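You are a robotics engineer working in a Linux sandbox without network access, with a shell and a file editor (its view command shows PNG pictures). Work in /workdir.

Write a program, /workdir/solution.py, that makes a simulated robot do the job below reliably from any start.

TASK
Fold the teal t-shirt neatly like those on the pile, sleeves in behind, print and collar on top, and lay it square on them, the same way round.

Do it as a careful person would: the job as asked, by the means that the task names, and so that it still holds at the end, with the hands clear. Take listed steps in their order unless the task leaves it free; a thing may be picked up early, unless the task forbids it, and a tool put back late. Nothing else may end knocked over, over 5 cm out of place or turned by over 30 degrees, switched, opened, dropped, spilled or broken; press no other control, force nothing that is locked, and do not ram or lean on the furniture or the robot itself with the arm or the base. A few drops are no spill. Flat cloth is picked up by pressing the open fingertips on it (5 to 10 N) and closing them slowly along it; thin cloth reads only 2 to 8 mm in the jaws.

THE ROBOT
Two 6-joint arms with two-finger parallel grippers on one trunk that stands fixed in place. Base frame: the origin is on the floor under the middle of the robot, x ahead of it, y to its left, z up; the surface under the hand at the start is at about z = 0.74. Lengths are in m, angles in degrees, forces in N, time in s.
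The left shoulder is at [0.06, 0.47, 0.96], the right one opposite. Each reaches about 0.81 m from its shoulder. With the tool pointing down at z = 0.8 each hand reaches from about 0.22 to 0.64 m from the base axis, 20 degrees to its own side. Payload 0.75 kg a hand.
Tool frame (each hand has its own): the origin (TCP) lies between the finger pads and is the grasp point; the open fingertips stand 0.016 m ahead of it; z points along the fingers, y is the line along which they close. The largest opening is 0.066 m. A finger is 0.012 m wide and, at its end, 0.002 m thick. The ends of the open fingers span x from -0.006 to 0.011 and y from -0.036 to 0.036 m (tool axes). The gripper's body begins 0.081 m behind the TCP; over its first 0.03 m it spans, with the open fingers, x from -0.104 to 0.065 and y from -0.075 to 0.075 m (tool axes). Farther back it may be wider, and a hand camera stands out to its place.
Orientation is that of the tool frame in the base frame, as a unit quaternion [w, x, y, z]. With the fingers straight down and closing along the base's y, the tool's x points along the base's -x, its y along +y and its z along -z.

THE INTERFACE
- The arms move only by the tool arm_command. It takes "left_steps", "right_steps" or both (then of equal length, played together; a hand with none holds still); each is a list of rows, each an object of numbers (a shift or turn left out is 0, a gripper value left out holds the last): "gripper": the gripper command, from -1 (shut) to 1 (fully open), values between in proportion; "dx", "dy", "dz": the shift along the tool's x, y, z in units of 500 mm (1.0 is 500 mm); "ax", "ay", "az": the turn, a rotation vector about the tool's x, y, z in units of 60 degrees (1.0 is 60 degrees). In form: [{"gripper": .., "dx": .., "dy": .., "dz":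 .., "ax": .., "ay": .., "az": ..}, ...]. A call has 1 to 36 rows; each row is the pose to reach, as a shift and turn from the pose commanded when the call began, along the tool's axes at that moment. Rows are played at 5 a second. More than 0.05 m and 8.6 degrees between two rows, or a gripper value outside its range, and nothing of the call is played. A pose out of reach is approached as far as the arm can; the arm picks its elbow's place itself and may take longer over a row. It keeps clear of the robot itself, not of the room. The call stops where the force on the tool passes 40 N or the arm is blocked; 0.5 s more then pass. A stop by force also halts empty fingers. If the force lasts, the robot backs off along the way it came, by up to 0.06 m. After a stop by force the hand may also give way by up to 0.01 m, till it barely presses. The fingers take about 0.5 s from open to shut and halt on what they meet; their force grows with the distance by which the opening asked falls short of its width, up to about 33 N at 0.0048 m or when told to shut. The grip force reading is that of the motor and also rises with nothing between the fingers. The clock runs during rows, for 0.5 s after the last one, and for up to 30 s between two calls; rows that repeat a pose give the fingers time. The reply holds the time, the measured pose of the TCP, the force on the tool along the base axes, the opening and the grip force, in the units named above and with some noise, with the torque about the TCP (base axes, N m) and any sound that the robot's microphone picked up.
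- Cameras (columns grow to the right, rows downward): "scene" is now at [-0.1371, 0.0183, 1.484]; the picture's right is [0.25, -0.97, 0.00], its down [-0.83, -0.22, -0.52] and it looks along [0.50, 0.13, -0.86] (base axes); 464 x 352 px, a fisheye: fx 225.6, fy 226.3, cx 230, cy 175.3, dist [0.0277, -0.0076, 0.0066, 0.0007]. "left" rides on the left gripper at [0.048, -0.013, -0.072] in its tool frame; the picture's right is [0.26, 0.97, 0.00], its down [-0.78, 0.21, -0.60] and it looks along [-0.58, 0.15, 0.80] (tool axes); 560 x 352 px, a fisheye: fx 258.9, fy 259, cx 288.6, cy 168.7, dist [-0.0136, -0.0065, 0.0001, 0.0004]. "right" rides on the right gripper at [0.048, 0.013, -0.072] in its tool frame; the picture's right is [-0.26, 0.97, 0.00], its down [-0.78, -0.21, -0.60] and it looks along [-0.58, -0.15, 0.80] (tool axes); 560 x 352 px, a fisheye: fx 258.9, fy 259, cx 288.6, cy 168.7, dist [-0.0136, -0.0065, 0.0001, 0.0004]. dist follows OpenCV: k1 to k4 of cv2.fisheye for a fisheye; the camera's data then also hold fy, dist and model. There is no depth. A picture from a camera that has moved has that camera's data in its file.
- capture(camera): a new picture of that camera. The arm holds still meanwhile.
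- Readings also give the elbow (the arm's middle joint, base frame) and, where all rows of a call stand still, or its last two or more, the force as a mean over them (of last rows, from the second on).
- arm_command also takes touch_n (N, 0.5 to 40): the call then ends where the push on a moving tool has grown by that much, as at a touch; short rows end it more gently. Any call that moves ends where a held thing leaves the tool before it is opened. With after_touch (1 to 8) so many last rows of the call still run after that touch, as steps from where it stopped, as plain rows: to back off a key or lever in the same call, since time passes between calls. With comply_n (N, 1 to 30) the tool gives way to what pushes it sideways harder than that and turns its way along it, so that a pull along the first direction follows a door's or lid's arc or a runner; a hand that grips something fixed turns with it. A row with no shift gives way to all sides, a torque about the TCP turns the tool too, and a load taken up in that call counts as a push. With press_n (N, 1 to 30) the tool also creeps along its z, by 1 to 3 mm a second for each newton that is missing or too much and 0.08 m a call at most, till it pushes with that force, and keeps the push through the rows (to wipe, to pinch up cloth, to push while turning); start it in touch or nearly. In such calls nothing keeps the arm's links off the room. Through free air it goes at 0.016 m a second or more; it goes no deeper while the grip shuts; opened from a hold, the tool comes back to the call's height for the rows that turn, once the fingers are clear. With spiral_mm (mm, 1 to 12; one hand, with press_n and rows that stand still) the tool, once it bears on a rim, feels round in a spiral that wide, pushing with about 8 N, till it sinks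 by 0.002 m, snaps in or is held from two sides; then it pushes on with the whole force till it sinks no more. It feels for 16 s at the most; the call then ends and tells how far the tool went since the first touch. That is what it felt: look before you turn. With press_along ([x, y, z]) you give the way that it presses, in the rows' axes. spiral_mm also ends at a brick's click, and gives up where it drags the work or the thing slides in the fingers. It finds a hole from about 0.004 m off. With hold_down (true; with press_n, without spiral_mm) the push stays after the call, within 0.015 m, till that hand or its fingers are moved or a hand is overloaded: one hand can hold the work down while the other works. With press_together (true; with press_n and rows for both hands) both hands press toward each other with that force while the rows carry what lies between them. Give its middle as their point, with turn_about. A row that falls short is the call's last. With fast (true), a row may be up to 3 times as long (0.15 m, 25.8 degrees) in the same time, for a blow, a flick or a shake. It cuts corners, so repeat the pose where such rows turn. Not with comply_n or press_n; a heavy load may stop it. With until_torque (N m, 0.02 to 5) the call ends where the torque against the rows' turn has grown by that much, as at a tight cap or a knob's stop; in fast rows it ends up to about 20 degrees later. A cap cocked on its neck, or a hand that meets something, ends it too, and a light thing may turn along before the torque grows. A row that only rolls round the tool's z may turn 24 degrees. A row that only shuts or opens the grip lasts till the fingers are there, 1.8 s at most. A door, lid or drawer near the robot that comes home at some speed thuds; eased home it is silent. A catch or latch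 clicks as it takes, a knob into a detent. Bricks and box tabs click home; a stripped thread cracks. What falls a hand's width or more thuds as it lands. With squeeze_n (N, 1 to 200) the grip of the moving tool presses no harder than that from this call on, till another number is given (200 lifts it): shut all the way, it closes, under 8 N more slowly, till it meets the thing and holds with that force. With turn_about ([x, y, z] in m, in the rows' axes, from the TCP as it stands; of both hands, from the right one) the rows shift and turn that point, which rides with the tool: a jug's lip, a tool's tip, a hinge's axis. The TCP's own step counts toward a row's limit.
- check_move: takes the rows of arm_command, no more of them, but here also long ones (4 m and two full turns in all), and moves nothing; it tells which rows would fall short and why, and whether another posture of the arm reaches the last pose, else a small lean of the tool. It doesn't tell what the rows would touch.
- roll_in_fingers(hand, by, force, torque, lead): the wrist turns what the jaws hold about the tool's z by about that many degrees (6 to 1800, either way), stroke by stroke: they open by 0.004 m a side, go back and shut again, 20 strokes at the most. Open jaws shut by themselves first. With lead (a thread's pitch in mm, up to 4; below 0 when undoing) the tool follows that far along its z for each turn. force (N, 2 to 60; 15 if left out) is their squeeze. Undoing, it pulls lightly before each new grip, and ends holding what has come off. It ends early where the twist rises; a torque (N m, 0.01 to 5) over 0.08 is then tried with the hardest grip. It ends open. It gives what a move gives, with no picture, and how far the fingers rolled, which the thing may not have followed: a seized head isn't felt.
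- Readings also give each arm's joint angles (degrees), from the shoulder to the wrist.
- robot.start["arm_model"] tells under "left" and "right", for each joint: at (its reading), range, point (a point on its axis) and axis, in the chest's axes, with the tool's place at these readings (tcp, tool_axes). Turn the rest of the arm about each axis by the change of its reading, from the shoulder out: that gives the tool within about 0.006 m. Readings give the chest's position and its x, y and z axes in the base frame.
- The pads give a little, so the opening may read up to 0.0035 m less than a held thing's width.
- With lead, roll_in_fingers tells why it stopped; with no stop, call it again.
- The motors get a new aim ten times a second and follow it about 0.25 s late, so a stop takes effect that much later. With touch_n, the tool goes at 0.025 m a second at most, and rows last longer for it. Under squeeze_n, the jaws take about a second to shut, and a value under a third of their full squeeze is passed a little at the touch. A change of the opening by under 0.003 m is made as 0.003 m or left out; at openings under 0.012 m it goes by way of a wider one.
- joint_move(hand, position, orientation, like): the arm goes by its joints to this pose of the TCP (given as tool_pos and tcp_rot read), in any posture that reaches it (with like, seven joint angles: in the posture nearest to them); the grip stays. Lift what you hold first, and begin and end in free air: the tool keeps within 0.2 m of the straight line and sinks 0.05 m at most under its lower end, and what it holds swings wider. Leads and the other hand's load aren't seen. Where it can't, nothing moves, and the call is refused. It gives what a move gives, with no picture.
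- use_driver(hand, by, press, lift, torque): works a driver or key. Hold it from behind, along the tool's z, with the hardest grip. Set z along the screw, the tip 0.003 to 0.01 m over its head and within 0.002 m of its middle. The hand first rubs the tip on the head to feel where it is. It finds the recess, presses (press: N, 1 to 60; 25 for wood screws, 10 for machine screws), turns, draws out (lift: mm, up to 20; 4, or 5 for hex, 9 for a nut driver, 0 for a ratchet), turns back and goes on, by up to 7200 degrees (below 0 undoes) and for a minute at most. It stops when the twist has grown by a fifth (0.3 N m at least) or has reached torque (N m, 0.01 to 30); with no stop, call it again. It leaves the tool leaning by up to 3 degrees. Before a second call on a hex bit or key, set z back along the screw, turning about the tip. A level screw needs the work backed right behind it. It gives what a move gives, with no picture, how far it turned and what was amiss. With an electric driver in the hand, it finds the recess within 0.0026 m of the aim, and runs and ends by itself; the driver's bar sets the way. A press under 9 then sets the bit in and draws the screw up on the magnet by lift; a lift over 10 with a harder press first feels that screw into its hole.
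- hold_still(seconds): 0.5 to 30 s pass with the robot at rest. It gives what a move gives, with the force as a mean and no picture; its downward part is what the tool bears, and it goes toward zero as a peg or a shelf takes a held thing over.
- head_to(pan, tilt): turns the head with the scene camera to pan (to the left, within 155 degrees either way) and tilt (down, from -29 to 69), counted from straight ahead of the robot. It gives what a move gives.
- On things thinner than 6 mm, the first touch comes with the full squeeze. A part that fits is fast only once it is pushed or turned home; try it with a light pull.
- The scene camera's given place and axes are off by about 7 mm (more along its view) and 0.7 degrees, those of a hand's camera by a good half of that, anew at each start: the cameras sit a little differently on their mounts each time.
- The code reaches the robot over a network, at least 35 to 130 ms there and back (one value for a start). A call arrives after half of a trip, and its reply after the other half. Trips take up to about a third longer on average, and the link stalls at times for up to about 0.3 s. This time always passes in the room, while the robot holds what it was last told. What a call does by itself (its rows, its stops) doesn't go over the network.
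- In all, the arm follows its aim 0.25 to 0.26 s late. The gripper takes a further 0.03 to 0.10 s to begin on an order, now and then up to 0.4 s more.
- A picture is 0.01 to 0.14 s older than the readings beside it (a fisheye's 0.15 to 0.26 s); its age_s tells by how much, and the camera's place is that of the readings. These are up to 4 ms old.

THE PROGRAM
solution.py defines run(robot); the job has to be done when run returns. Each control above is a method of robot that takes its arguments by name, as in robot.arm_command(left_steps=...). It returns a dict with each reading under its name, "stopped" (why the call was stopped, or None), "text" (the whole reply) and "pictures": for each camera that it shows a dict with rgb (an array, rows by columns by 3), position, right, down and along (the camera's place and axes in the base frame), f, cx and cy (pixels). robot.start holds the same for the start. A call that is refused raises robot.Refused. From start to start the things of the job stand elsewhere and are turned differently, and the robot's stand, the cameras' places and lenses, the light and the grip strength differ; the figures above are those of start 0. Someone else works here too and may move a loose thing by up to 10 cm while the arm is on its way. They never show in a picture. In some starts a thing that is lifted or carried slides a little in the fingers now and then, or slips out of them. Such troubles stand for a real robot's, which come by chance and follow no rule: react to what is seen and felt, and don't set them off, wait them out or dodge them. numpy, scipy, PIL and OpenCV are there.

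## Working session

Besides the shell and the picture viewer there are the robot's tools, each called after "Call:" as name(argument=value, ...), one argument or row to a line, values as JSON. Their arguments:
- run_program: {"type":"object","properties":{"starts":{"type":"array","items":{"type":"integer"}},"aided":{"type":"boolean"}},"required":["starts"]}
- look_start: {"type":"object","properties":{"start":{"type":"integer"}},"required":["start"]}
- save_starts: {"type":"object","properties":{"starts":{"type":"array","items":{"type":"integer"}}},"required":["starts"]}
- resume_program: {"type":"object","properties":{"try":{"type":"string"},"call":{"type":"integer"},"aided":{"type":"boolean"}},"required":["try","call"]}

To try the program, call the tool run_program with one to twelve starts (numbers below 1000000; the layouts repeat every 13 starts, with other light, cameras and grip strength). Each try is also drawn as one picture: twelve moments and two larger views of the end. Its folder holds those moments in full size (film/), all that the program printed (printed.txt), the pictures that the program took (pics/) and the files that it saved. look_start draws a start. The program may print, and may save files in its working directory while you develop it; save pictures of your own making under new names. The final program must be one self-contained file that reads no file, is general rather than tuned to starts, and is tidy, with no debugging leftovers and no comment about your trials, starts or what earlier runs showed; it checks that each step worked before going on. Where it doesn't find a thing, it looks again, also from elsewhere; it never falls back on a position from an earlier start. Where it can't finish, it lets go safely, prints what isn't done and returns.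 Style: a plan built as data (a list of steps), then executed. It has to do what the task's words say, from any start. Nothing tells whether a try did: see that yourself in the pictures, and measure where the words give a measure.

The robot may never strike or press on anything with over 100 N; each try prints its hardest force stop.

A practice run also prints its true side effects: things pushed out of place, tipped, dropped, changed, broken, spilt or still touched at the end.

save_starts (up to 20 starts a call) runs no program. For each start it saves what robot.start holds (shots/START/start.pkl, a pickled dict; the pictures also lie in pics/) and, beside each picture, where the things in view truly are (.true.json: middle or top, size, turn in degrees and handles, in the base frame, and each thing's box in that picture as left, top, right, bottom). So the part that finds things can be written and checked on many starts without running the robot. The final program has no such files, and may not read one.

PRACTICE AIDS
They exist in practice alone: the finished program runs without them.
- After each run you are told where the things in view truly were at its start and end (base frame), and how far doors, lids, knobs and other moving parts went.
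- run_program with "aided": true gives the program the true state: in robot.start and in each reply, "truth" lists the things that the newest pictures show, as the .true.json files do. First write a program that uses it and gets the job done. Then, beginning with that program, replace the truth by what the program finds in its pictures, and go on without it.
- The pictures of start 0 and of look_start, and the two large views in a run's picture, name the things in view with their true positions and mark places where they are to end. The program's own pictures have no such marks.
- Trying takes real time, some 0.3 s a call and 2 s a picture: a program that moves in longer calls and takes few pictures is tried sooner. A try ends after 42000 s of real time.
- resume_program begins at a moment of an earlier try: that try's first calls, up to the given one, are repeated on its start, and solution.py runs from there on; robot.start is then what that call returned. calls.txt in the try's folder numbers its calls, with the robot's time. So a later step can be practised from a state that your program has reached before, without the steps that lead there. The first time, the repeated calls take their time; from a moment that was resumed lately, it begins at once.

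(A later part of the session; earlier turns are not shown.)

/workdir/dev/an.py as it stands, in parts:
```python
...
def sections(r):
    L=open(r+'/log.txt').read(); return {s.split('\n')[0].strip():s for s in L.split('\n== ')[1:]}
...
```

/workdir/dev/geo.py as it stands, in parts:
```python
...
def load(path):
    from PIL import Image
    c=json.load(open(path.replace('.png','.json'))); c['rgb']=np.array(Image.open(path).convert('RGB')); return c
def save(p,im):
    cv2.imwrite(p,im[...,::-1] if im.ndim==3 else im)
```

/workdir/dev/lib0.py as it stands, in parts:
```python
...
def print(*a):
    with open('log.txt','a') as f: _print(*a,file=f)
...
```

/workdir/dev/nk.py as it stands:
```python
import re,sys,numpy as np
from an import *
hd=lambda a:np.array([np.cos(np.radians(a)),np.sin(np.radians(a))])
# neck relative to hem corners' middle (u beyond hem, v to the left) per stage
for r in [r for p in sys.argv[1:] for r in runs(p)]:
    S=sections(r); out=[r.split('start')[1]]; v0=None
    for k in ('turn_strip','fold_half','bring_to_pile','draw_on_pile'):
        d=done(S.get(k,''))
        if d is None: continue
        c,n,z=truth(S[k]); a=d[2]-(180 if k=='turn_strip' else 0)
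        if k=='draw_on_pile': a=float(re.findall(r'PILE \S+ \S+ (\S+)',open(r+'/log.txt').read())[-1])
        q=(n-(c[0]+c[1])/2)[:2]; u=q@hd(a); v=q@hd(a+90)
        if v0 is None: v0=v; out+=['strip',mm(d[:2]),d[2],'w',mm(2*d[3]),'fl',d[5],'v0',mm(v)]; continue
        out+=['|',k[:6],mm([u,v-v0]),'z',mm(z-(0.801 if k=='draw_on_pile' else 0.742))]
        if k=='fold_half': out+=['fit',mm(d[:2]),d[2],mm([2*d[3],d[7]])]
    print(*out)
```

Call:
run_program(
  starts=[338,339,340,341,342,343,344,345,346,348,349,350],
  aided=true,
)

```text
start 338: the program ran to its end; ended at 154 s after 90 calls; force stops 0; side effects: none; picture: runs/026_start338/film.png
truly, at the start (base frame, m): teal t-shirt middle [0.423, 0.035, 0.742], its own corners (two of the hem, then the upper outer ends) [[0.192, 0.142, 0.742], [0.252, -0.153, 0.742], [0.567, -0.171, 0.743], [0.476, 0.28, 0.743]], the middle of its top edge [0.599, 0.07, 0.742], 100% lying open; folded teal t-shirt middle [0.344, -0.401, 0.791], turned -78.0 degrees; folded teal t-shirt middle [0.343, -0.392, 0.77], turned -76.0 degrees; folded teal t-shirt middle [0.34, -0.399, 0.75], turned -79.0 degrees
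truly, at the end (base frame, m): teal t-shirt middle [0.337, -0.394, 0.811], its own corners (two of the hem, then the upper outer ends) [[0.415, -0.326, 0.807], [0.414, -0.423, 0.814], [0.342, -0.376, 0.806], [0.375, -0.402, 0.817]], the middle of its top edge [0.429, -0.368, 0.808], 30% lying open; folded teal t-shirt middle [0.344, -0.401, 0.791], turned -78.0 degrees; folded teal t-shirt middle [0.343, -0.392, 0.77], turned -76.0 degrees; folded teal t-shirt middle [0.34, -0.399, 0.75], turned -79.0 degrees
The shirt lies folded on the pile.

start 339: the program ran to its end; ended at 140 s after 82 calls; force stops 0; side effects: none; picture: runs/026_start339/film.png
truly, at the start (base frame, m): teal t-shirt middle [0.453, 0.061, 0.742], its own corners (two of the hem, then the upper outer ends) [[0.244, 0.206, 0.742], [0.252, -0.095, 0.742], [0.56, -0.166, 0.743], [0.547, 0.294, 0.743]], the middle of its top edge [0.633, 0.066, 0.742], 100% lying open; folded teal t-shirt middle [0.348, -0.386, 0.791], turned -84.0 degrees; folded teal t-shirt middle [0.348, -0.378, 0.77], turned -83.0 degrees; folded teal t-shirt middle [0.343, -0.385, 0.75], turned -86.0 degrees
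truly, at the end (base frame, m): teal t-shirt middle [0.33, -0.373, 0.811], its own corners (two of the hem, then the upper outer ends) [[0.411, -0.302, 0.807], [0.419, -0.396, 0.816], [0.326, -0.393, 0.806], [0.36, -0.395, 0.818]], the middle of its top edge [0.422, -0.351, 0.811], 29% lying open; folded teal t-shirt middle [0.348, -0.386, 0.791], turned -84.0 degrees; folded teal t-shirt middle [0.348, -0.378, 0.77], turned -83.0 degrees; folded teal t-shirt middle [0.343, -0.385, 0.75], turned -86.0 degrees
The shirt lies folded on the pile.

start 340: the program ran to its end; ended at 140 s after 80 calls; force stops 0; side effects: none; picture: runs/026_start340/film.png
truly, at the start (base frame, m): teal t-shirt middle [0.423, 0.016, 0.742], its own corners (two of the hem, then the upper outer ends) [[0.241, 0.195, 0.742], [0.198, -0.103, 0.742], [0.49, -0.226, 0.743], [0.555, 0.23, 0.743]], the middle of its top edge [0.601, -0.009, 0.742], 100% lying open; folded teal t-shirt middle [0.357, -0.362, 0.791], turned -79.0 degrees; folded teal t-shirt middle [0.357, -0.353, 0.77], turned -77.0 degrees; folded teal t-shirt middle [0.353, -0.361, 0.75], turned -80.0 degrees
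truly, at the end (base frame, m): teal t-shirt middle [0.362, -0.367, 0.813], its own corners (two of the hem, then the upper outer ends) [[0.441, -0.322, 0.81], [0.434, -0.393, 0.809], [0.354, -0.383, 0.81], [0.402, -0.369, 0.816]], the middle of its top edge [0.456, -0.355, 0.805], 29% lying open; folded teal t-shirt middle [0.357, -0.362, 0.791], turned -79.0 degrees; folded teal t-shirt middle [0.357, -0.353, 0.77], turned -77.0 degrees; folded teal t-shirt middle [0.353, -0.361, 0.75], turned -80.0 degrees
The shirt lies folded on the pile.

start 341: the program ran to its end; ended at 152 s after 90 calls; force stops 0; side effects: none; picture: runs/026_start341/film.png
truly, at the start (base frame, m): teal t-shirt middle [0.474, -0.041, 0.742], its own corners (two of the hem, then the upper outer ends) [[0.275, 0.117, 0.742], [0.263, -0.184, 0.742], [0.566, -0.275, 0.743], [0.583, 0.185, 0.743]], the middle of its top edge [0.654, -0.048, 0.742], 100% lying open; folded teal t-shirt middle [0.453, -0.484, 0.791], turned -112.0 degrees; folded teal t-shirt middle [0.453, -0.48, 0.77], turned -111.0 degrees; folded teal t-shirt middle [0.445, -0.484, 0.75], turned -114.0 degrees
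truly, at the end (base frame, m): teal t-shirt middle [0.453, -0.482, 0.813], its own corners (two of the hem, then the upper outer ends) [[0.558, -0.487, 0.809], [0.506, -0.552, 0.811], [0.422, -0.472, 0.806], [0.457, -0.526, 0.825]], the middle of its top edge [0.526, -0.543, 0.809], 28% lying open; folded teal t-shirt middle [0.453, -0.484, 0.791], turned -112.0 degrees; folded teal t-shirt middle [0.453, -0.48, 0.77], turned -111.0 degrees; folded teal t-shirt middle [0.445, -0.484, 0.75], turned -114.0 degrees
The shirt lies folded on the pile.

start 342: the program ran to its end; ended at 144 s after 79 calls; force stops 0; side effects: none; picture: runs/026_start342/film.png
truly, at the start (base frame, m): teal t-shirt middle [0.495, -0.087, 0.742], its own corners (two of the hem, then the upper outer ends) [[0.26, 0.01, 0.742], [0.332, -0.282, 0.742], [0.648, -0.286, 0.743], [0.538, 0.161, 0.743]], the middle of its top edge [0.67, -0.044, 0.742], 100% lying open; folded teal t-shirt middle [0.367, -0.467, 0.791], turned -102.0 degrees; folded teal t-shirt middle [0.367, -0.462, 0.77], turned -101.0 degrees; folded teal t-shirt middle [0.36, -0.467, 0.75], turned -104.0 degrees
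truly, at the end (base frame, m): teal t-shirt middle [0.369, -0.468, 0.813], its own corners (two of the hem, then the upper outer ends) [[0.469, -0.467, 0.809], [0.434, -0.537, 0.811], [0.329, -0.485, 0.812], [0.392, -0.486, 0.806]], the middle of its top edge [0.44, -0.515, 0.807], 29% lying open; folded teal t-shirt middle [0.367, -0.467, 0.791], turned -102.0 degrees; folded teal t-shirt middle [0.367, -0.462, 0.77], turned -101.0 degrees; folded teal t-shirt middle [0.36, -0.467, 0.75], turned -104.0 degrees
The shirt lies folded on the pile.

start 343: the program ran to its end; ended at 147 s after 83 calls; force stops 0; side effects: none; picture: runs/026_start343/film.png
truly, at the start (base frame, m): teal t-shirt middle [0.484, 0.015, 0.742], its own corners (two of the hem, then the upper outer ends) [[0.344, 0.227, 0.742], [0.24, -0.056, 0.743], [0.5, -0.236, 0.743], [0.658, 0.197, 0.743]], the middle of its top edge [0.654, -0.047, 0.742], 100% lying open; folded teal t-shirt middle [0.38, -0.409, 0.791], turned -60.0 degrees; folded teal t-shirt middle [0.376, -0.408, 0.77], turned -59.0 degrees; folded teal t-shirt middle [0.375, -0.414, 0.75], turned -61.0 degrees
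truly, at the end (base frame, m): teal t-shirt middle [0.385, -0.405, 0.813], its own corners (two of the hem, then the upper outer ends) [[0.427, -0.3, 0.801], [0.478, -0.401, 0.817], [0.375, -0.425, 0.81], [0.422, -0.42, 0.821]], the middle of its top edge [0.471, -0.361, 0.808], 30% lying open; folded teal t-shirt middle [0.38, -0.41, 0.791], turned -60.0 degrees; folded teal t-shirt middle [0.376, -0.408, 0.77], turned -59.0 degrees; folded teal t-shirt middle [0.375, -0.414, 0.75], turned -61.0 degrees
The shirt lies folded on the pile.

start 344: the program ran to its end; ended at 141 s after 83 calls; force stops 0; side effects: none; picture: runs/026_start344/film.png
truly, at the start (base frame, m): teal t-shirt middle [0.426, -0.061, 0.742], its own corners (two of the hem, then the upper outer ends) [[0.225, 0.095, 0.742], [0.216, -0.206, 0.742], [0.52, -0.294, 0.743], [0.534, 0.166, 0.743]], the middle of its top edge [0.606, -0.067, 0.742], 100% lying open; folded teal t-shirt middle [0.365, -0.437, 0.791], turned -110.0 degrees; folded teal t-shirt middle [0.365, -0.433, 0.77], turned -109.0 degrees; folded teal t-shirt middle [0.357, -0.437, 0.75], turned -111.0 degrees
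truly, at the end (base frame, m): teal t-shirt middle [0.363, -0.444, 0.813], its own corners (two of the hem, then the upper outer ends) [[0.451, -0.43, 0.809], [0.412, -0.497, 0.809], [0.371, -0.435, 0.805], [0.388, -0.484, 0.819]], the middle of its top edge [0.454, -0.486, 0.802], 29% lying open; folded teal t-shirt middle [0.365, -0.437, 0.791], turned -110.0 degrees; folded teal t-shirt middle [0.365, -0.433, 0.77], turned -109.0 degrees; folded teal t-shirt middle [0.357, -0.437, 0.75], turned -111.0 degrees
The shirt lies folded on the pile.

start 345: the program ran to its end; ended at 146 s after 93 calls; force stops 0; side effects: none; picture: runs/026_start345/film.png
truly, at the start (base frame, m): teal t-shirt middle [0.441, -0.047, 0.742], its own corners (two of the hem, then the upper outer ends) [[0.215, 0.069, 0.742], [0.262, -0.228, 0.742], [0.577, -0.259, 0.743], [0.504, 0.196, 0.743]], the middle of its top edge [0.619, -0.019, 0.742], 100% lying open; folded teal t-shirt middle [0.346, -0.446, 0.791], turned -72.0 degrees; folded teal t-shirt middle [0.344, -0.437, 0.77], turned -71.0 degrees; folded teal t-shirt middle [0.341, -0.445, 0.75], turned -73.0 degrees
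truly, at the end (base frame, m): teal t-shirt middle [0.353, -0.458, 0.813], its own corners (two of the hem, then the upper outer ends) [[0.435, -0.42, 0.808], [0.388, -0.546, 0.818], [0.362, -0.447, 0.806], [0.374, -0.487, 0.815]], the middle of its top edge [0.449, -0.445, 0.808], 27% lying open; folded teal t-shirt middle [0.346, -0.446, 0.791], turned -72.0 degrees; folded teal t-shirt middle [0.344, -0.437, 0.77], turned -71.0 degrees; folded teal t-shirt middle [0.341, -0.445, 0.75], turned -73.0 degrees
The shirt lies folded on the pile.

start 346: the program ran to its end; ended at 149 s after 85 calls; force stops 0; side effects: none; picture: runs/026_start346/film.png
truly, at the start (base frame, m): teal t-shirt middle [0.433, -0.077, 0.742], its own corners (two of the hem, then the upper outer ends) [[0.211, 0.048, 0.742], [0.247, -0.251, 0.742], [0.561, -0.293, 0.743], [0.505, 0.164, 0.743]], the middle of its top edge [0.612, -0.055, 0.742], 100% lying open; folded teal t-shirt middle [0.363, -0.419, 0.791], turned -71.0 degrees; folded teal t-shirt middle [0.361, -0.41, 0.77], turned -70.0 degrees; folded teal t-shirt middle [0.358, -0.418, 0.75], turned -72.0 degrees
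truly, at the end (base frame, m): teal t-shirt middle [0.367, -0.421, 0.815], its own corners (two of the hem, then the upper outer ends) [[0.431, -0.396, 0.814], [0.413, -0.434, 0.812], [0.365, -0.401, 0.814], [0.421, -0.431, 0.821]], the middle of its top edge [0.449, -0.375, 0.803], 27% lying open; folded teal t-shirt middle [0.363, -0.419, 0.791], turned -71.0 degrees; folded teal t-shirt middle [0.361, -0.41, 0.77], turned -70.0 degrees; folded teal t-shirt middle [0.358, -0.418, 0.75], turned -72.0 degrees
The shirt lies folded on the pile.

start 348: the program ran to its end; ended at 135 s after 80 calls; force stops 0; side effects: none; picture: runs/026_start348/film.png
truly, at the start (base frame, m): teal t-shirt middle [0.428, 0.04, 0.742], its own corners (two of the hem, then the upper outer ends) [[0.189, 0.127, 0.742], [0.275, -0.162, 0.742], [0.591, -0.152, 0.743], [0.46, 0.29, 0.743]], the middle of its top edge [0.601, 0.092, 0.742], 100% lying open; folded teal t-shirt middle [0.351, -0.337, 0.791], turned -114.0 degrees; folded teal t-shirt middle [0.35, -0.333, 0.77], turned -113.0 degrees; folded teal t-shirt middle [0.342, -0.337, 0.75], turned -116.0 degrees
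truly, at the end (base frame, m): teal t-shirt middle [0.353, -0.333, 0.813], its own corners (two of the hem, then the upper outer ends) [[0.464, -0.315, 0.804], [0.417, -0.376, 0.81], [0.333, -0.321, 0.811], [0.379, -0.356, 0.82]], the middle of its top edge [0.439, -0.378, 0.808], 28% lying open; folded teal t-shirt middle [0.351, -0.337, 0.791], turned -114.0 degrees; folded teal t-shirt middle [0.35, -0.333, 0.77], turned -113.0 degrees; folded teal t-shirt middle [0.342, -0.337, 0.75], turned -116.0 degrees
The shirt lies folded on the pile.

start 349: the program ran to its end; ended at 147 s after 92 calls; force stops 1, the hardest at 48 N; side effects: none; picture: runs/026_start349/film.png
truly, at the start (base frame, m): teal t-shirt middle [0.502, -0.089, 0.742], its own corners (two of the hem, then the upper outer ends) [[0.292, 0.056, 0.742], [0.301, -0.245, 0.742], [0.609, -0.316, 0.743], [0.596, 0.144, 0.743]], the middle of its top edge [0.682, -0.084, 0.742], 100% lying open; folded teal t-shirt middle [0.517, -0.494, 0.791], turned -90.0 degrees; folded teal t-shirt middle [0.518, -0.49, 0.77], turned -89.0 degrees; folded teal t-shirt middle [0.513, -0.496, 0.75], turned -92.0 degrees
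truly, at the end (base frame, m): teal t-shirt middle [0.521, -0.489, 0.813], its own corners (two of the hem, then the upper outer ends) [[0.61, -0.452, 0.811], [0.601, -0.524, 0.811], [0.526, -0.484, 0.806], [0.557, -0.496, 0.817]], the middle of its top edge [0.607, -0.5, 0.813], 27% lying open; folded teal t-shirt middle [0.516, -0.494, 0.791], turned -90.0 degrees; folded teal t-shirt middle [0.518, -0.49, 0.77], turned -89.0 degrees; folded teal t-shirt middle [0.513, -0.496, 0.75], turned -92.0 degrees
Could not fold it in half: stopped in row 4 (right hand): the force on the tool passed its limit at 48 N (the readings are from after the stop); the commanded pose is now the measured one. Trying again.
The shirt lies folded on the pile.

start 350: the program ran to its end; ended at 138 s after 82 calls; force stops 0; side effects: none; picture: runs/026_start350/film.png
truly, at the start (base frame, m): teal t-shirt middle [0.401, 0.07, 0.742], its own corners (two of the hem, then the upper outer ends) [[0.198, 0.224, 0.742], [0.194, -0.077, 0.742], [0.498, -0.162, 0.743], [0.505, 0.298, 0.743]], the middle of its top edge [0.581, 0.067, 0.742], 100% lying open; folded teal t-shirt middle [0.337, -0.327, 0.791], turned -72.0 degrees; folded teal t-shirt middle [0.335, -0.318, 0.77], turned -71.0 degrees; folded teal t-shirt middle [0.332, -0.326, 0.75], turned -73.0 degrees
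truly, at the end (base frame, m): teal t-shirt middle [0.326, -0.323, 0.813], its own corners (two of the hem, then the upper outer ends) [[0.404, -0.265, 0.808], [0.406, -0.349, 0.81], [0.338, -0.304, 0.806], [0.357, -0.328, 0.816]], the middle of its top edge [0.419, -0.312, 0.808], 29% lying open; folded teal t-shirt middle [0.337, -0.327, 0.791], turned -72.0 degrees; folded teal t-shirt middle [0.335, -0.318, 0.77], turned -71.0 degrees; folded teal t-shirt middle [0.332, -0.326, 0.75], turned -73.0 degrees
The shirt lies folded on the pile.
```

```bash
cd /workdir/dev; python3 dr.py 026; python3 nk.py 026; grep -H OFF ../runs/026*/log.txt | sed 's/.*start//'; RES=0.00075 H=0.135 python3 fin2.py 026 4
```

```text
338 bite [7.7, 4.7] Fz 11.4 cor [9 1] yaw 7 shear [-7 -9] perr [ 1 26]2 [-7 13]5 mid [-5  8] neck [90 15] hem [74 11] pile 12
339 bite [5.9, 5.1] Fz 12.4 cor [11  5] yaw 10 shear [-12 -19] perr [-3 30]6 [-13  16]10 mid [-17  15] neck [77 27] hem [71 30] pile 6
340 bite [8.2, 7.7] Fz 9.3 cor [11  3] yaw 12 shear [ -6 -14] perr [20 12]-2 [12 -2]-2 mid [ 4 -6] neck [ 99 -12] hem [ 80 -11] pile 11
341 bite [7.2, 6.8] Fz 8.8 cor [20  5] yaw 14 shear [-10 -18] perr [17  9]-4 [ 8 -1]-3 mid [-1  2] neck [ 90 -27] hem [87 -3] pile -22
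342 bite [6.7, 6.4] Fz 6.9 cor [17  5] yaw 7 shear [-17 -23] perr [13 23]-22 [-6  1]-12 mid [ 2 -1] neck [ 81 -32] hem [ 90 -17] pile -12
343 bite [8.1, 7.5] Fz 13.3 cor [18 -4] yaw 11 shear [ -9 -12] perr [14  6]0 [8 0]1 mid [6 1] neck [103  -4] hem [92 14] pile 30
344 bite [7.0, 6.8] Fz 11.6 cor [15 10] yaw 8 shear [ -3 -13] perr [25 18]3 [10 -6]2 mid [ 1 -7] neck [100 -16] hem [72 -2] pile -20
345 bite [6.9, 6.2] Fz 13.5 cor [17  1] yaw 8 shear [-2 -9] perr [25 16]-6 [10 -3]-7 mid [  3 -14] neck [ 98 -31] hem [ 51 -55] pile 18
346 bite [5.5, 5.3] Fz 10.9 cor [ 7 -2] yaw 5 shear [-13  -5] perr [31 12]-5 [ 17 -11]-5 mid [ 3 -3] neck [96 14] hem [ 57 -15] pile 19
348 bite [7.7, 7.1] Fz 10.7 cor [11 12] yaw 10 shear [ 3 -9] perr [ 7 -7]6 [10 -8]10 mid [0 4] neck [97 -2] hem [85 29] pile -24
349 bite [7.5, 7.3] Fz 5.3 cor [15  2] yaw 6 shear [-15  -9] perr [5 5]-15 [4 1]-9 mid [4 5] neck [90 -6] hem [88  6] pile 0
350 bite [3.9, 3.7] Fz 11.2 cor [23  0] yaw 6 shear [-12 -14] perr [13 28]-9 [-4  4]-3 mid [-9  7] neck [ 83 -11] hem [71 -2] pile 18
338 strip [437  -3] 178.9 w 168 fl -0.02 v0 3 | fold_h [22 12] z 35 fit [550  -4] -2.3 [182 169] | bring_ [23 10] z 35 | draw_o [16  1] z 35
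339 strip [434  -1] 178.3 w 166 fl -0.026 v0 5 | fold_h [18 11] z 35 fit [549   4] -9.0 [186 162] | bring_ [19 11] z 34 | draw_o [ 7 -8] z 33
340 strip [439  -1] 182.2 w 160 fl 0.003 v0 1 | fold_h [25 12] z 40 fit [557  12] 1.7 [178 171] | bring_ [24 12] z 39 | draw_o [19 -2] z 39
341 strip [433   1] 176.7 w 162 fl -0.04 v0 -12 | fold_h [11  7] z 54 fit [551   0] -13.8 [180 167] | bring_ [13  6] z 45 | draw_o [  3 -12] z 36
342 strip [434  -3] 179.9 w 158 fl -0.007 v0 0 | fold_h [8 8] z 47 fit [538   0] -0.7 [170 166] | bring_ [8 8] z 45 | draw_o [ -9 -15] z 46
343 strip [432   3] 179.1 w 164 fl -0.055 v0 -11 | fold_h [19  5] z 49 fit [537   1] -4.5 [178 164] | bring_ [20  5] z 45 | draw_o [11 -7] z 40
344 strip [439   4] 178.1 w 160 fl -0.016 v0 -7 | fold_h [33  6] z 35 fit [562   4] -4.2 [174 174] | bring_ [32  7] z 35 | draw_o [29 -7] z 37
345 strip [447  -1] 175.5 w 152 fl -0.009 v0 31 | fold_h [47  7] z 48 fit [572   6] -16.7 [174 164] | bring_ [50  3] z 46 | draw_o [47 -6] z 38
346 strip [446  -3] 182.5 w 142 fl 0.023 v0 24 | fold_h [51  8] z 32 fit [569  13] 5.5 [156 175] | bring_ [52 10] z 33 | draw_o [39  5] z 44
348 strip [435   1] 176.8 w 162 fl -0.01 v0 -27 | fold_h [9 6] z 35 fit [536  -3] -3.9 [174 163] | bring_ [9 6] z 34 | draw_o [12 -3] z 37
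349 strip [444   2] 179.9 w 158 fl -0.01 v0 -9 | fold_h [18  7] z 37 fit [567  13] -9.7 [184 155] | bring_ [16  7] z 37 | draw_o [ 2 -3] z 45
350 strip [439   2] 181.8 w 162 fl -0.004 v0 -11 | fold_h [24 16] z 47 fit [552  12] 2.5 [178 167] | bring_ [23 15] z 46 | draw_o [12  2] z 38
338/log.txt:OFF -0.014 0
339/log.txt:OFF -0.007 0
340/log.txt:OFF 0 0
341/log.txt:OFF 0.007 0
342/log.txt:OFF 0.014 0
343/log.txt:OFF 0 0.012
344/log.txt:OFF 0 0
345/log.txt:OFF -0.014 0
346/log.txt:OFF 0.007 0
348/log.txt:OFF -0.007 0
349/log.txt:OFF 0.014 0
350/log.txt:OFF 0 -0.012
338 off [26  3] pile [191 175] L [ 97 108 117] R [-87 -83 -77] u [ 94 -93] top 35 open 0.3
339 off [-16   8] pile [188 172] L [101 112 116] R [-80 -77 -77] u [  88 -100] top 33 open 0.29
340 off [ 3 -8] pile [189 174] L [ 95  98 100] R [-86 -90 -95] u [105 -85] top 39 open 0.29
341 off [-13  -5] pile [187 169] L [103  97  94] R [-70 -78 -81] u [103 -83] top 36 open 0.28
342 off [-7 -7] pile [187 171] L [105 100  93] R [-68 -97 -98] u [109 -82] top 46 open 0.29
343 off [-8  5] pile [189 173] L [ 92  97 107] R [-82 -85 -82] u [109 -82] top 40 open 0.3
344 off [  2 -15] pile [188 171] L [86 88 90] R [-78 -91 -89] u [103 -84] top 37 open 0.29
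345 off [-3  5] pile [182 169] L [79 79 85] R [-78 -92 -99] u [109 -76] top 38 open 0.27
346 off [ -4 -20] pile [191 175] L [83 89 93] R [-78 -85 -80] u [105 -84] top 44 open 0.27
348 off [-16   7] pile [185 170] L [ 92  98 107] R [-71 -77 -75] u [101 -80] top 37 open 0.28
349 off [-17  -7] pile [184 168] L [108 108 103] R [-63 -74 -82] u [106 -80] top 45 open 0.27
350 off [17 -9] pile [191 175] L [115 109 106] R [-71 -80 -90] u [ 97 -94] top 38 open 0.29
```

View /workdir/dev/t.png

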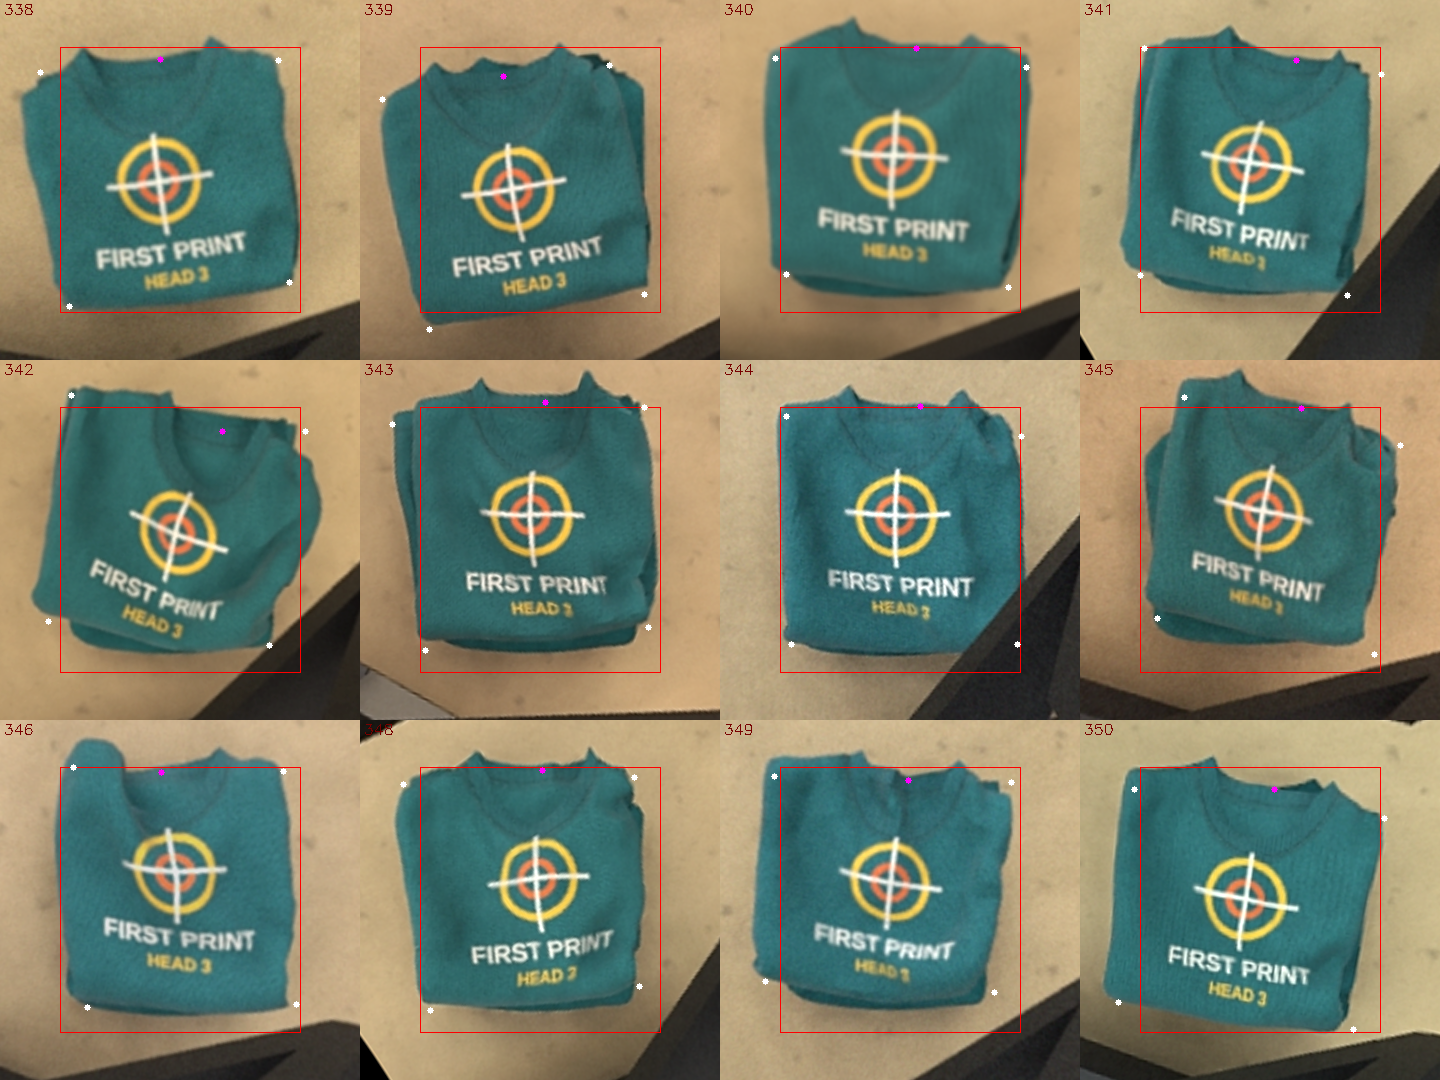

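```bash
cd /workdir/dev; python3 - <<'E'
from an import *
for s,k in ((338,'draw_on_pile'),(345,'draw_on_pile'),(349,'fold_half')):
    S=sections(f'../runs/026_start{s}')
    print('-----',s,k)
    print('\n'.join(l[:230] for l in S[k].split('\n') if l.startswith((' t=','EXC','corner','edge'))))
E
cat st.py; cat an.py
```

```text
----- 338 draw_on_pile
 t=123.8 r aim=[ 0.467 -0.104] h=0.020 err=[3 2 4] Fz=3.7 w=0.0639
 t=125.1 r aim=[ 0.464 -0.106] h=-0.002 err=[4 2 7] Fz=4.6 w=0.0639
 t=125.9 r aim=[ 0.464 -0.106] h=-0.005 err=[4 2 9] Fz=8.3 w=0.0639
 t=126.8 r aim=[ 0.48 -0.12] h=-0.003 err=[-8 13  8] Fz=8.6 w=0.0635
 t=130.7 l aim=[0.36 0.31] h=0.150 err=[ 0  0 -2] Fz=-2.4 w=0.0409 r aim=[ 0.33 -0.52] h=0.200 err=[ 0  6 -5] Fz=0.2 w=0.0391
corner [ 0.436  -0.2176] [0.0083 0.0043]
 t=134.2 r aim=[ 0.436 -0.218] h=0.021 err=[1 3 5] Fz=3.5 w=0.066
 t=135.4 r aim=[ 0.434 -0.221] h=-0.001 err=[3 5 5] Fz=4.2 w=0.066
 t=136.2 r aim=[ 0.434 -0.221] h=-0.005 err=[2 5 5] Fz=3.8 w=0.066
 t=137.1 r aim=[ 0.434 -0.221] h=-0.009 err=[2 5 8] Fz=11.2 w=0.066
 t=138.5 r aim=[ 0.438 -0.21 ] h=-0.006 err=[3 2 9] Fz=11.4 w=0.0077
 t=142.7 r aim=[ 0.311 -0.478] h=0.087 err=[2 6 3] Fz=3.9 w=0.0047
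 t=144.3 r aim=[ 0.302 -0.497] h=0.075 err=[3 8 1] Fz=4.8 w=0.0047
 t=146.1 r aim=[ 0.302 -0.497] h=0.160 err=[-6  5 -9] Fz=-5.1 w=0.0298
 t=147.3 l aim=[0.36 0.31] h=0.150 err=[ 0 -1 -2] Fz=-0.9 w=0.0409 r aim=[ 0.33 -0.52] h=0.200 err=[-7  6 -5] Fz=-2.1 w=0.0397
 t=152.4 r aim=[ 0.349 -0.433] h=0.330 err=[-3 -3 -4] Fz=-3.5 w=0.0635
 t=153.4 r aim=[ 0.349 -0.431] h=0.328 err=[-2 -4 -3] Fz=-2.2 w=0.0635
----- 345 draw_on_pile
corner [ 0.456  -0.2458] [0.0151 0.0083]
 t=125.8 r aim=[ 0.456 -0.247] h=0.021 err=[5 2 6] Fz=3.2 w=0.0658
 t=126.9 r aim=[ 0.45  -0.248] h=-0.001 err=[6 1 6] Fz=3.6 w=0.0658
 t=127.6 r aim=[ 0.45  -0.248] h=-0.005 err=[5 1 6] Fz=3.5 w=0.0658
 t=128.4 r aim=[ 0.45  -0.248] h=-0.009 err=[ 5  1 10] Fz=14.0 w=0.066
 t=130.3 r aim=[ 0.453 -0.237] h=-0.006 err=[ 7  2 12] Fz=13.5 w=0.0069
 t=134.4 r aim=[ 0.329 -0.513] h=0.087 err=[4 6 3] Fz=3.3 w=0.0062
 t=135.9 r aim=[ 0.319 -0.539] h=0.075 err=[5 6 2] Fz=3.9 w=0.0064
 t=137.5 r aim=[ 0.319 -0.539] h=0.160 err=[-3  6 -8] Fz=-6.8 w=0.0304
 t=139.0 l aim=[0.36 0.31] h=0.150 err=[-1 -1 -2] Fz=-1.4 w=0.0407 r aim=[ 0.33 -0.52] h=0.200 err=[-5  2 -8] Fz=-5.9 w=0.0405
 t=144.5 r aim=[ 0.357 -0.475] h=0.330 err=[-3 -2 -2] Fz=-3.1 w=0.066
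 t=145.7 r aim=[ 0.358 -0.472] h=0.328 err=[-3 -2 -2] Fz=-2.4 w=0.066
----- 349 fold_half
edge [0.3123 0.082 ] 0.0018
edge [ 0.312 -0.084] 0.008
 t=75.0 l aim=[0.294 0.068] h=0.020 err=[ 3 -4  7] Fz=3.7 w=0.0533 r aim=[ 0.294 -0.07 ] h=0.020 err=[6 2 6] Fz=3.7 w=0.0546
 t=76.1 l aim=[0.291 0.072] h=-0.002 err=[ 4 -4  7] Fz=3.6 w=0.0533 r aim=[ 0.288 -0.072] h=-0.002 err=[8 1 5] Fz=4.6 w=0.0546
 t=76.8 l aim=[0.291 0.072] h=-0.006 err=[ 3 -4  6] Fz=6.7 w=0.0536 r aim=[ 0.288 -0.072] h=-0.006 err=[8 1 9] Fz=15.0 w=0.0551
 t=77.6 l aim=[0.291 0.072] h=-0.009 err=[ 4 -4  9] Fz=13.9 w=0.0538 r aim=[ 0.288 -0.072] h=-0.006 err=[8 1 9] Fz=14.4 w=0.0551
 t=79.2 l aim=[0.291 0.062] h=-0.006 err=[ 5 -1  7] Fz=1.3 w=0.0034 r aim=[ 0.288 -0.062] h=-0.003 err=[ 7 -7  8] Fz=-4.0 w=0.0036
EXC pinch  row 4 (right hand): the force on the tool passed its limit at 48 N (the readings are from after the stop); the commanded pose is now the measured one
 t=81.0 l aim=[0.296 0.061] h=0.150 err=[ -3   4 -10] Fz=-5.5 w=0.0403
 t=83.0 r aim=[ 0.295 -0.069] h=0.150 err=[-3 -6 -8] Fz=-6.6 w=0.0398
 t=85.5 l aim=[0.42 0.2 ] h=0.120 err=[-5  1  1] Fz=1.2 w=0.0403 r aim=[ 0.42 -0.2 ] h=0.120 err=[-6 -2  2] Fz=-0.1 w=0.0398
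edge [0.314 0.082] -0.0023
edge [ 0.3134 -0.088 ] 0.0121
 t=89.1 l aim=[0.296 0.068] h=0.020 err=[3 1 6] Fz=2.9 w=0.0554 r aim=[ 0.295 -0.074] h=0.020 err=[3 0 8] Fz=4.6 w=0.0556
 t=90.2 l aim=[0.293 0.067] h=-0.002 err=[5 0 6] Fz=4.0 w=0.0554 r aim=[ 0.293 -0.073] h=-0.002 err=[4 0 9] Fz=3.7 w=0.0556
 t=90.9 l aim=[0.293 0.067] h=-0.006 err=[4 1 6] Fz=9.3 w=0.0556 r aim=[ 0.293 -0.073] h=-0.006 err=[ 4  0 10] Fz=7.3 w=0.0559
 t=91.7 l aim=[0.293 0.067] h=-0.006 err=[4 1 6] Fz=8.7 w=0.0556 r aim=[ 0.293 -0.073] h=-0.009 err=[ 4  0 13] Fz=16.0 w=0.0562
 t=93.5 l aim=[0.293 0.057] h=-0.003 err=[3 3 4] Fz=4.8 w=0.0047 r aim=[ 0.293 -0.063] h=-0.006 err=[ 5 -2 11] Fz=11.1 w=0.0031
 t=98.7 l aim=[0.616 0.082] h=0.015 err=[-3 -4  4] Fz=3.4 w=0.0034 r aim=[ 0.616 -0.064] h=0.018 err=[-2  1  6] Fz=3.6 w=0.0029
 t=99.7 l aim=[0.623 0.091] h=0.015 err=[-4 -2 -6] Fz=-0.3 w=0.0252 r aim=[ 0.622 -0.073] h=0.018 err=[-4  1 -2] Fz=-0.5 w=0.025
 t=101.1 l aim=[0.623 0.091] h=0.075 err=[ -9  -1 -22] Fz=-5.2 w=0.0252 r aim=[ 0.622 -0.073] h=0.078 err=[ -8  -1 -20] Fz=-4.6 w=0.025
 t=104.7 l aim=[0.36 0.31] h=0.150 err=[ 1  1 -2] Fz=-1.0 w=0.0382 r aim=[ 0.33 -0.52] h=0.200 err=[-1  1 -2] Fz=-0.1 w=0.0408
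import sys,glob,os,re
from geo import *
# st.py RUN cols res step:tag[:n] ... : rectified scene pictures by step and tag (look, hover, held)
runs=sorted(glob.glob(f'/workdir/runs/{sys.argv[1]}*'),key=lambda r:int(r.split('start')[1])); cols=int(sys.argv[2]); res=float(sys.argv[3])
if os.environ.get('S'): runs=[r for r in runs if r.split('start')[1] in os.environ['S'].split(',')]
xr=tuple(map(float,os.environ.get('XR','0.24,0.68').split(','))); yr=tuple(map(float,os.environ.get('YR','-0.22,0.26').split(','))); z=float(os.environ.get('Z',0.748))
ims=[]
def pics(r):
    out=[]; step=None
    for l in open(r+'/log.txt'):
        if l.startswith('=='): step=l.split()[1]
        if l.startswith('PIC scene'): out.append((step,l.split()[3]))
    return list(zip(out,sorted(glob.glob(r+'/pics/*_scene.png'))[1:]))
if __name__=='__main__':
  for r in runs:
    P=pics(r)
    for spec in sys.argv[4:]:
        s,t,*n=spec.split(':'); fs=[f for k,f in P if k==(s,t)]
        if n and n[0]=='all': pass
        else: fs=fs[int(n[0]):][:1] if n else fs[-1:]
        for f in fs or [None]:
            if f is None: ims.append(None); continue
            im=top(load(f),z,xr,yr,res); im=np.clip(im*(235/np.percentile(im,97)),0,255).astype(np.uint8)
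            for x in np.arange(0,1,0.1):
                for y in np.arange(-0.7,0.6,0.1): cv2.circle(im,(int((yr[1]-y)/res),int((xr[1]-x)/res)),1,(255,0,0),-1)
            cv2.putText(im,r.split('start')[1]+' '+os.path.basename(f)[:3],(3,14),0,0.5,(120,0,0)); ims.append(im)
  z0=[i for i in ims if i is not None][0]*0; ims=[z0 if i is None else i for i in ims]
  while len(ims)%cols: ims.append(z0)
  save('/workdir/dev/t.png',np.vstack([np.hstack(ims[i:i+cols]) for i in range(0,len(ims),cols)]))
import glob,re,sys,numpy as np
np.set_printoptions(suppress=True,linewidth=200)
def sections(r):
    L=open(r+'/log.txt').read(); return {s.split('\n')[0].strip():s for s in L.split('\n== ')[1:]}
def truth(s,i=-1):
    T=re.findall(r'TRUTH (\[\[.*?\]\]) (\[.*?\]) top (\S+)',s)[i]; return np.array(eval(T[0])),np.array(eval(T[1])),float(T[2])
def done(s):
    m=re.findall(r'DONE xy=\((\S+),(\S+)\) yaw=(\S+) l=(\S+) r=(\S+) fl=(\S+) fr=(\S+) len=(\S+)',s)
    return np.array(m[-1],float) if m else None
def pics(r):
    out=[]; step=None
    for l in open(r+'/log.txt'):
        if l.startswith('=='): step=l.split()[1]
        if l.startswith('PIC scene'): out.append((step,l.split()[3]))
    return list(zip(out,sorted(glob.glob(r+'/pics/*_scene.png'))[1:]))
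runs=lambda p:sorted(glob.glob('/workdir/runs/'+p+'*'),key=lambda r:int(r.split('start')[1]))
mm=lambda a:np.round(np.array(a)*1000).astype(int)
if __name__=='__main__':
  for r in runs(sys.argv[1]):
    S=sections(r); out=[r.split('start')[1]]
    for name in ('expect_flat_shirt','turn_shirt'):
        c,n,_=truth(S[name]); d=done(S[name]); ctr=((c[0]+c[1])/2+n)[:2]/2
        out+=[name[:4],'err',mm(d[:2]-ctr)]
    out+=['true',mm(ctr),d[2]]
    d=done(S['flip_over']); out+=['flip',mm(d[:2]),d[2],mm(d[[4,6]])]
    d=done(S['fold_side']); out+=['strip',mm(d[[3,5]]),mm(truth(S['fold_side'])[2]-.742)]
    for k in ('turn_strip','fold_half','bring_to_pile'):
        d=done(S.get(k,''))
        if d is not None: out+=[k[:6],mm(d[:2]),d[2],mm(d[[3,5 if k=='turn_strip' else 7]])]
    print(*out)
```

```bash
cd /workdir/dev; S=338,339,344,345 RES=0.00075 H=0.135 python3 fin2.py 026 4 before >/dev/null; cp t.png t2.png; python3 - <<'E'
import json
T=json.load(open('../shots/9/pics/000_scene.true.json'))
for t in T['things']:
    if 'shirt' in t['name']: print(t)
E
XR=0.30,0.66 YR=-0.21,0.25 python3 st.py 026 6 0.0016 flip_over:look fold_side:look; python3 - <<'E'
from PIL import Image
a=Image.open('/workdir/dev/t.png'); b=Image.open('/workdir/dev/t2.png'); c=Image.new('RGB',(max(a.width,b.width),a.height+b.height)); c.paste(a,(0,0)); c.paste(b,(0,a.height)); c.save('/workdir/dev/t.png'); print(c.size)
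E
```

```text
{'name': 'teal t-shirt', 'centre': [0.433, -0.076, 0.742], 'corners': [[0.559, -0.293, 0.743], [0.507, 0.165, 0.743], [0.212, 0.051, 0.742], [0.246, -0.249, 0.742]], 'top_z': 0.749, 'own_corners': [[0.212, 0.051, 0.742], [0.246, -0.249, 0.742], [0.559, -0.293, 0.743], [0.507, 0.165, 0.743]], 'lies_open': 1.0, 'neck': [0.612, -0.055, 0.742], 'box': [186, 174, 295, 256]}
{'name': 'folded teal t-shirt', 'centre': [0.321, -0.411, 0.791], 'size': [0.18, 0.199, 0.02], 'yaw': -86.0, 'tilt': 0, 'foot_top_z': [0.781, 0.801], 'box': [304, 199, 359, 246]}
{'name': 'folded teal t-shirt', 'centre': [0.321, -0.403, 0.77], 'size': [0.18, 0.199, 0.02], 'yaw': -84.0, 'tilt': 0, 'foot_top_z': [0.758, 0.783], 'box': [302, 209, 353, 249]}
{'name': 'folded teal t-shirt', 'centre': [0.316, -0.411, 0.75], 'size': [0.18, 0.199, 0.02], 'yaw': -87.0, 'tilt': 0, 'foot_top_z': [0.737, 0.762], 'box': [303, 216, 354, 252]}
(1728, 1264)
```

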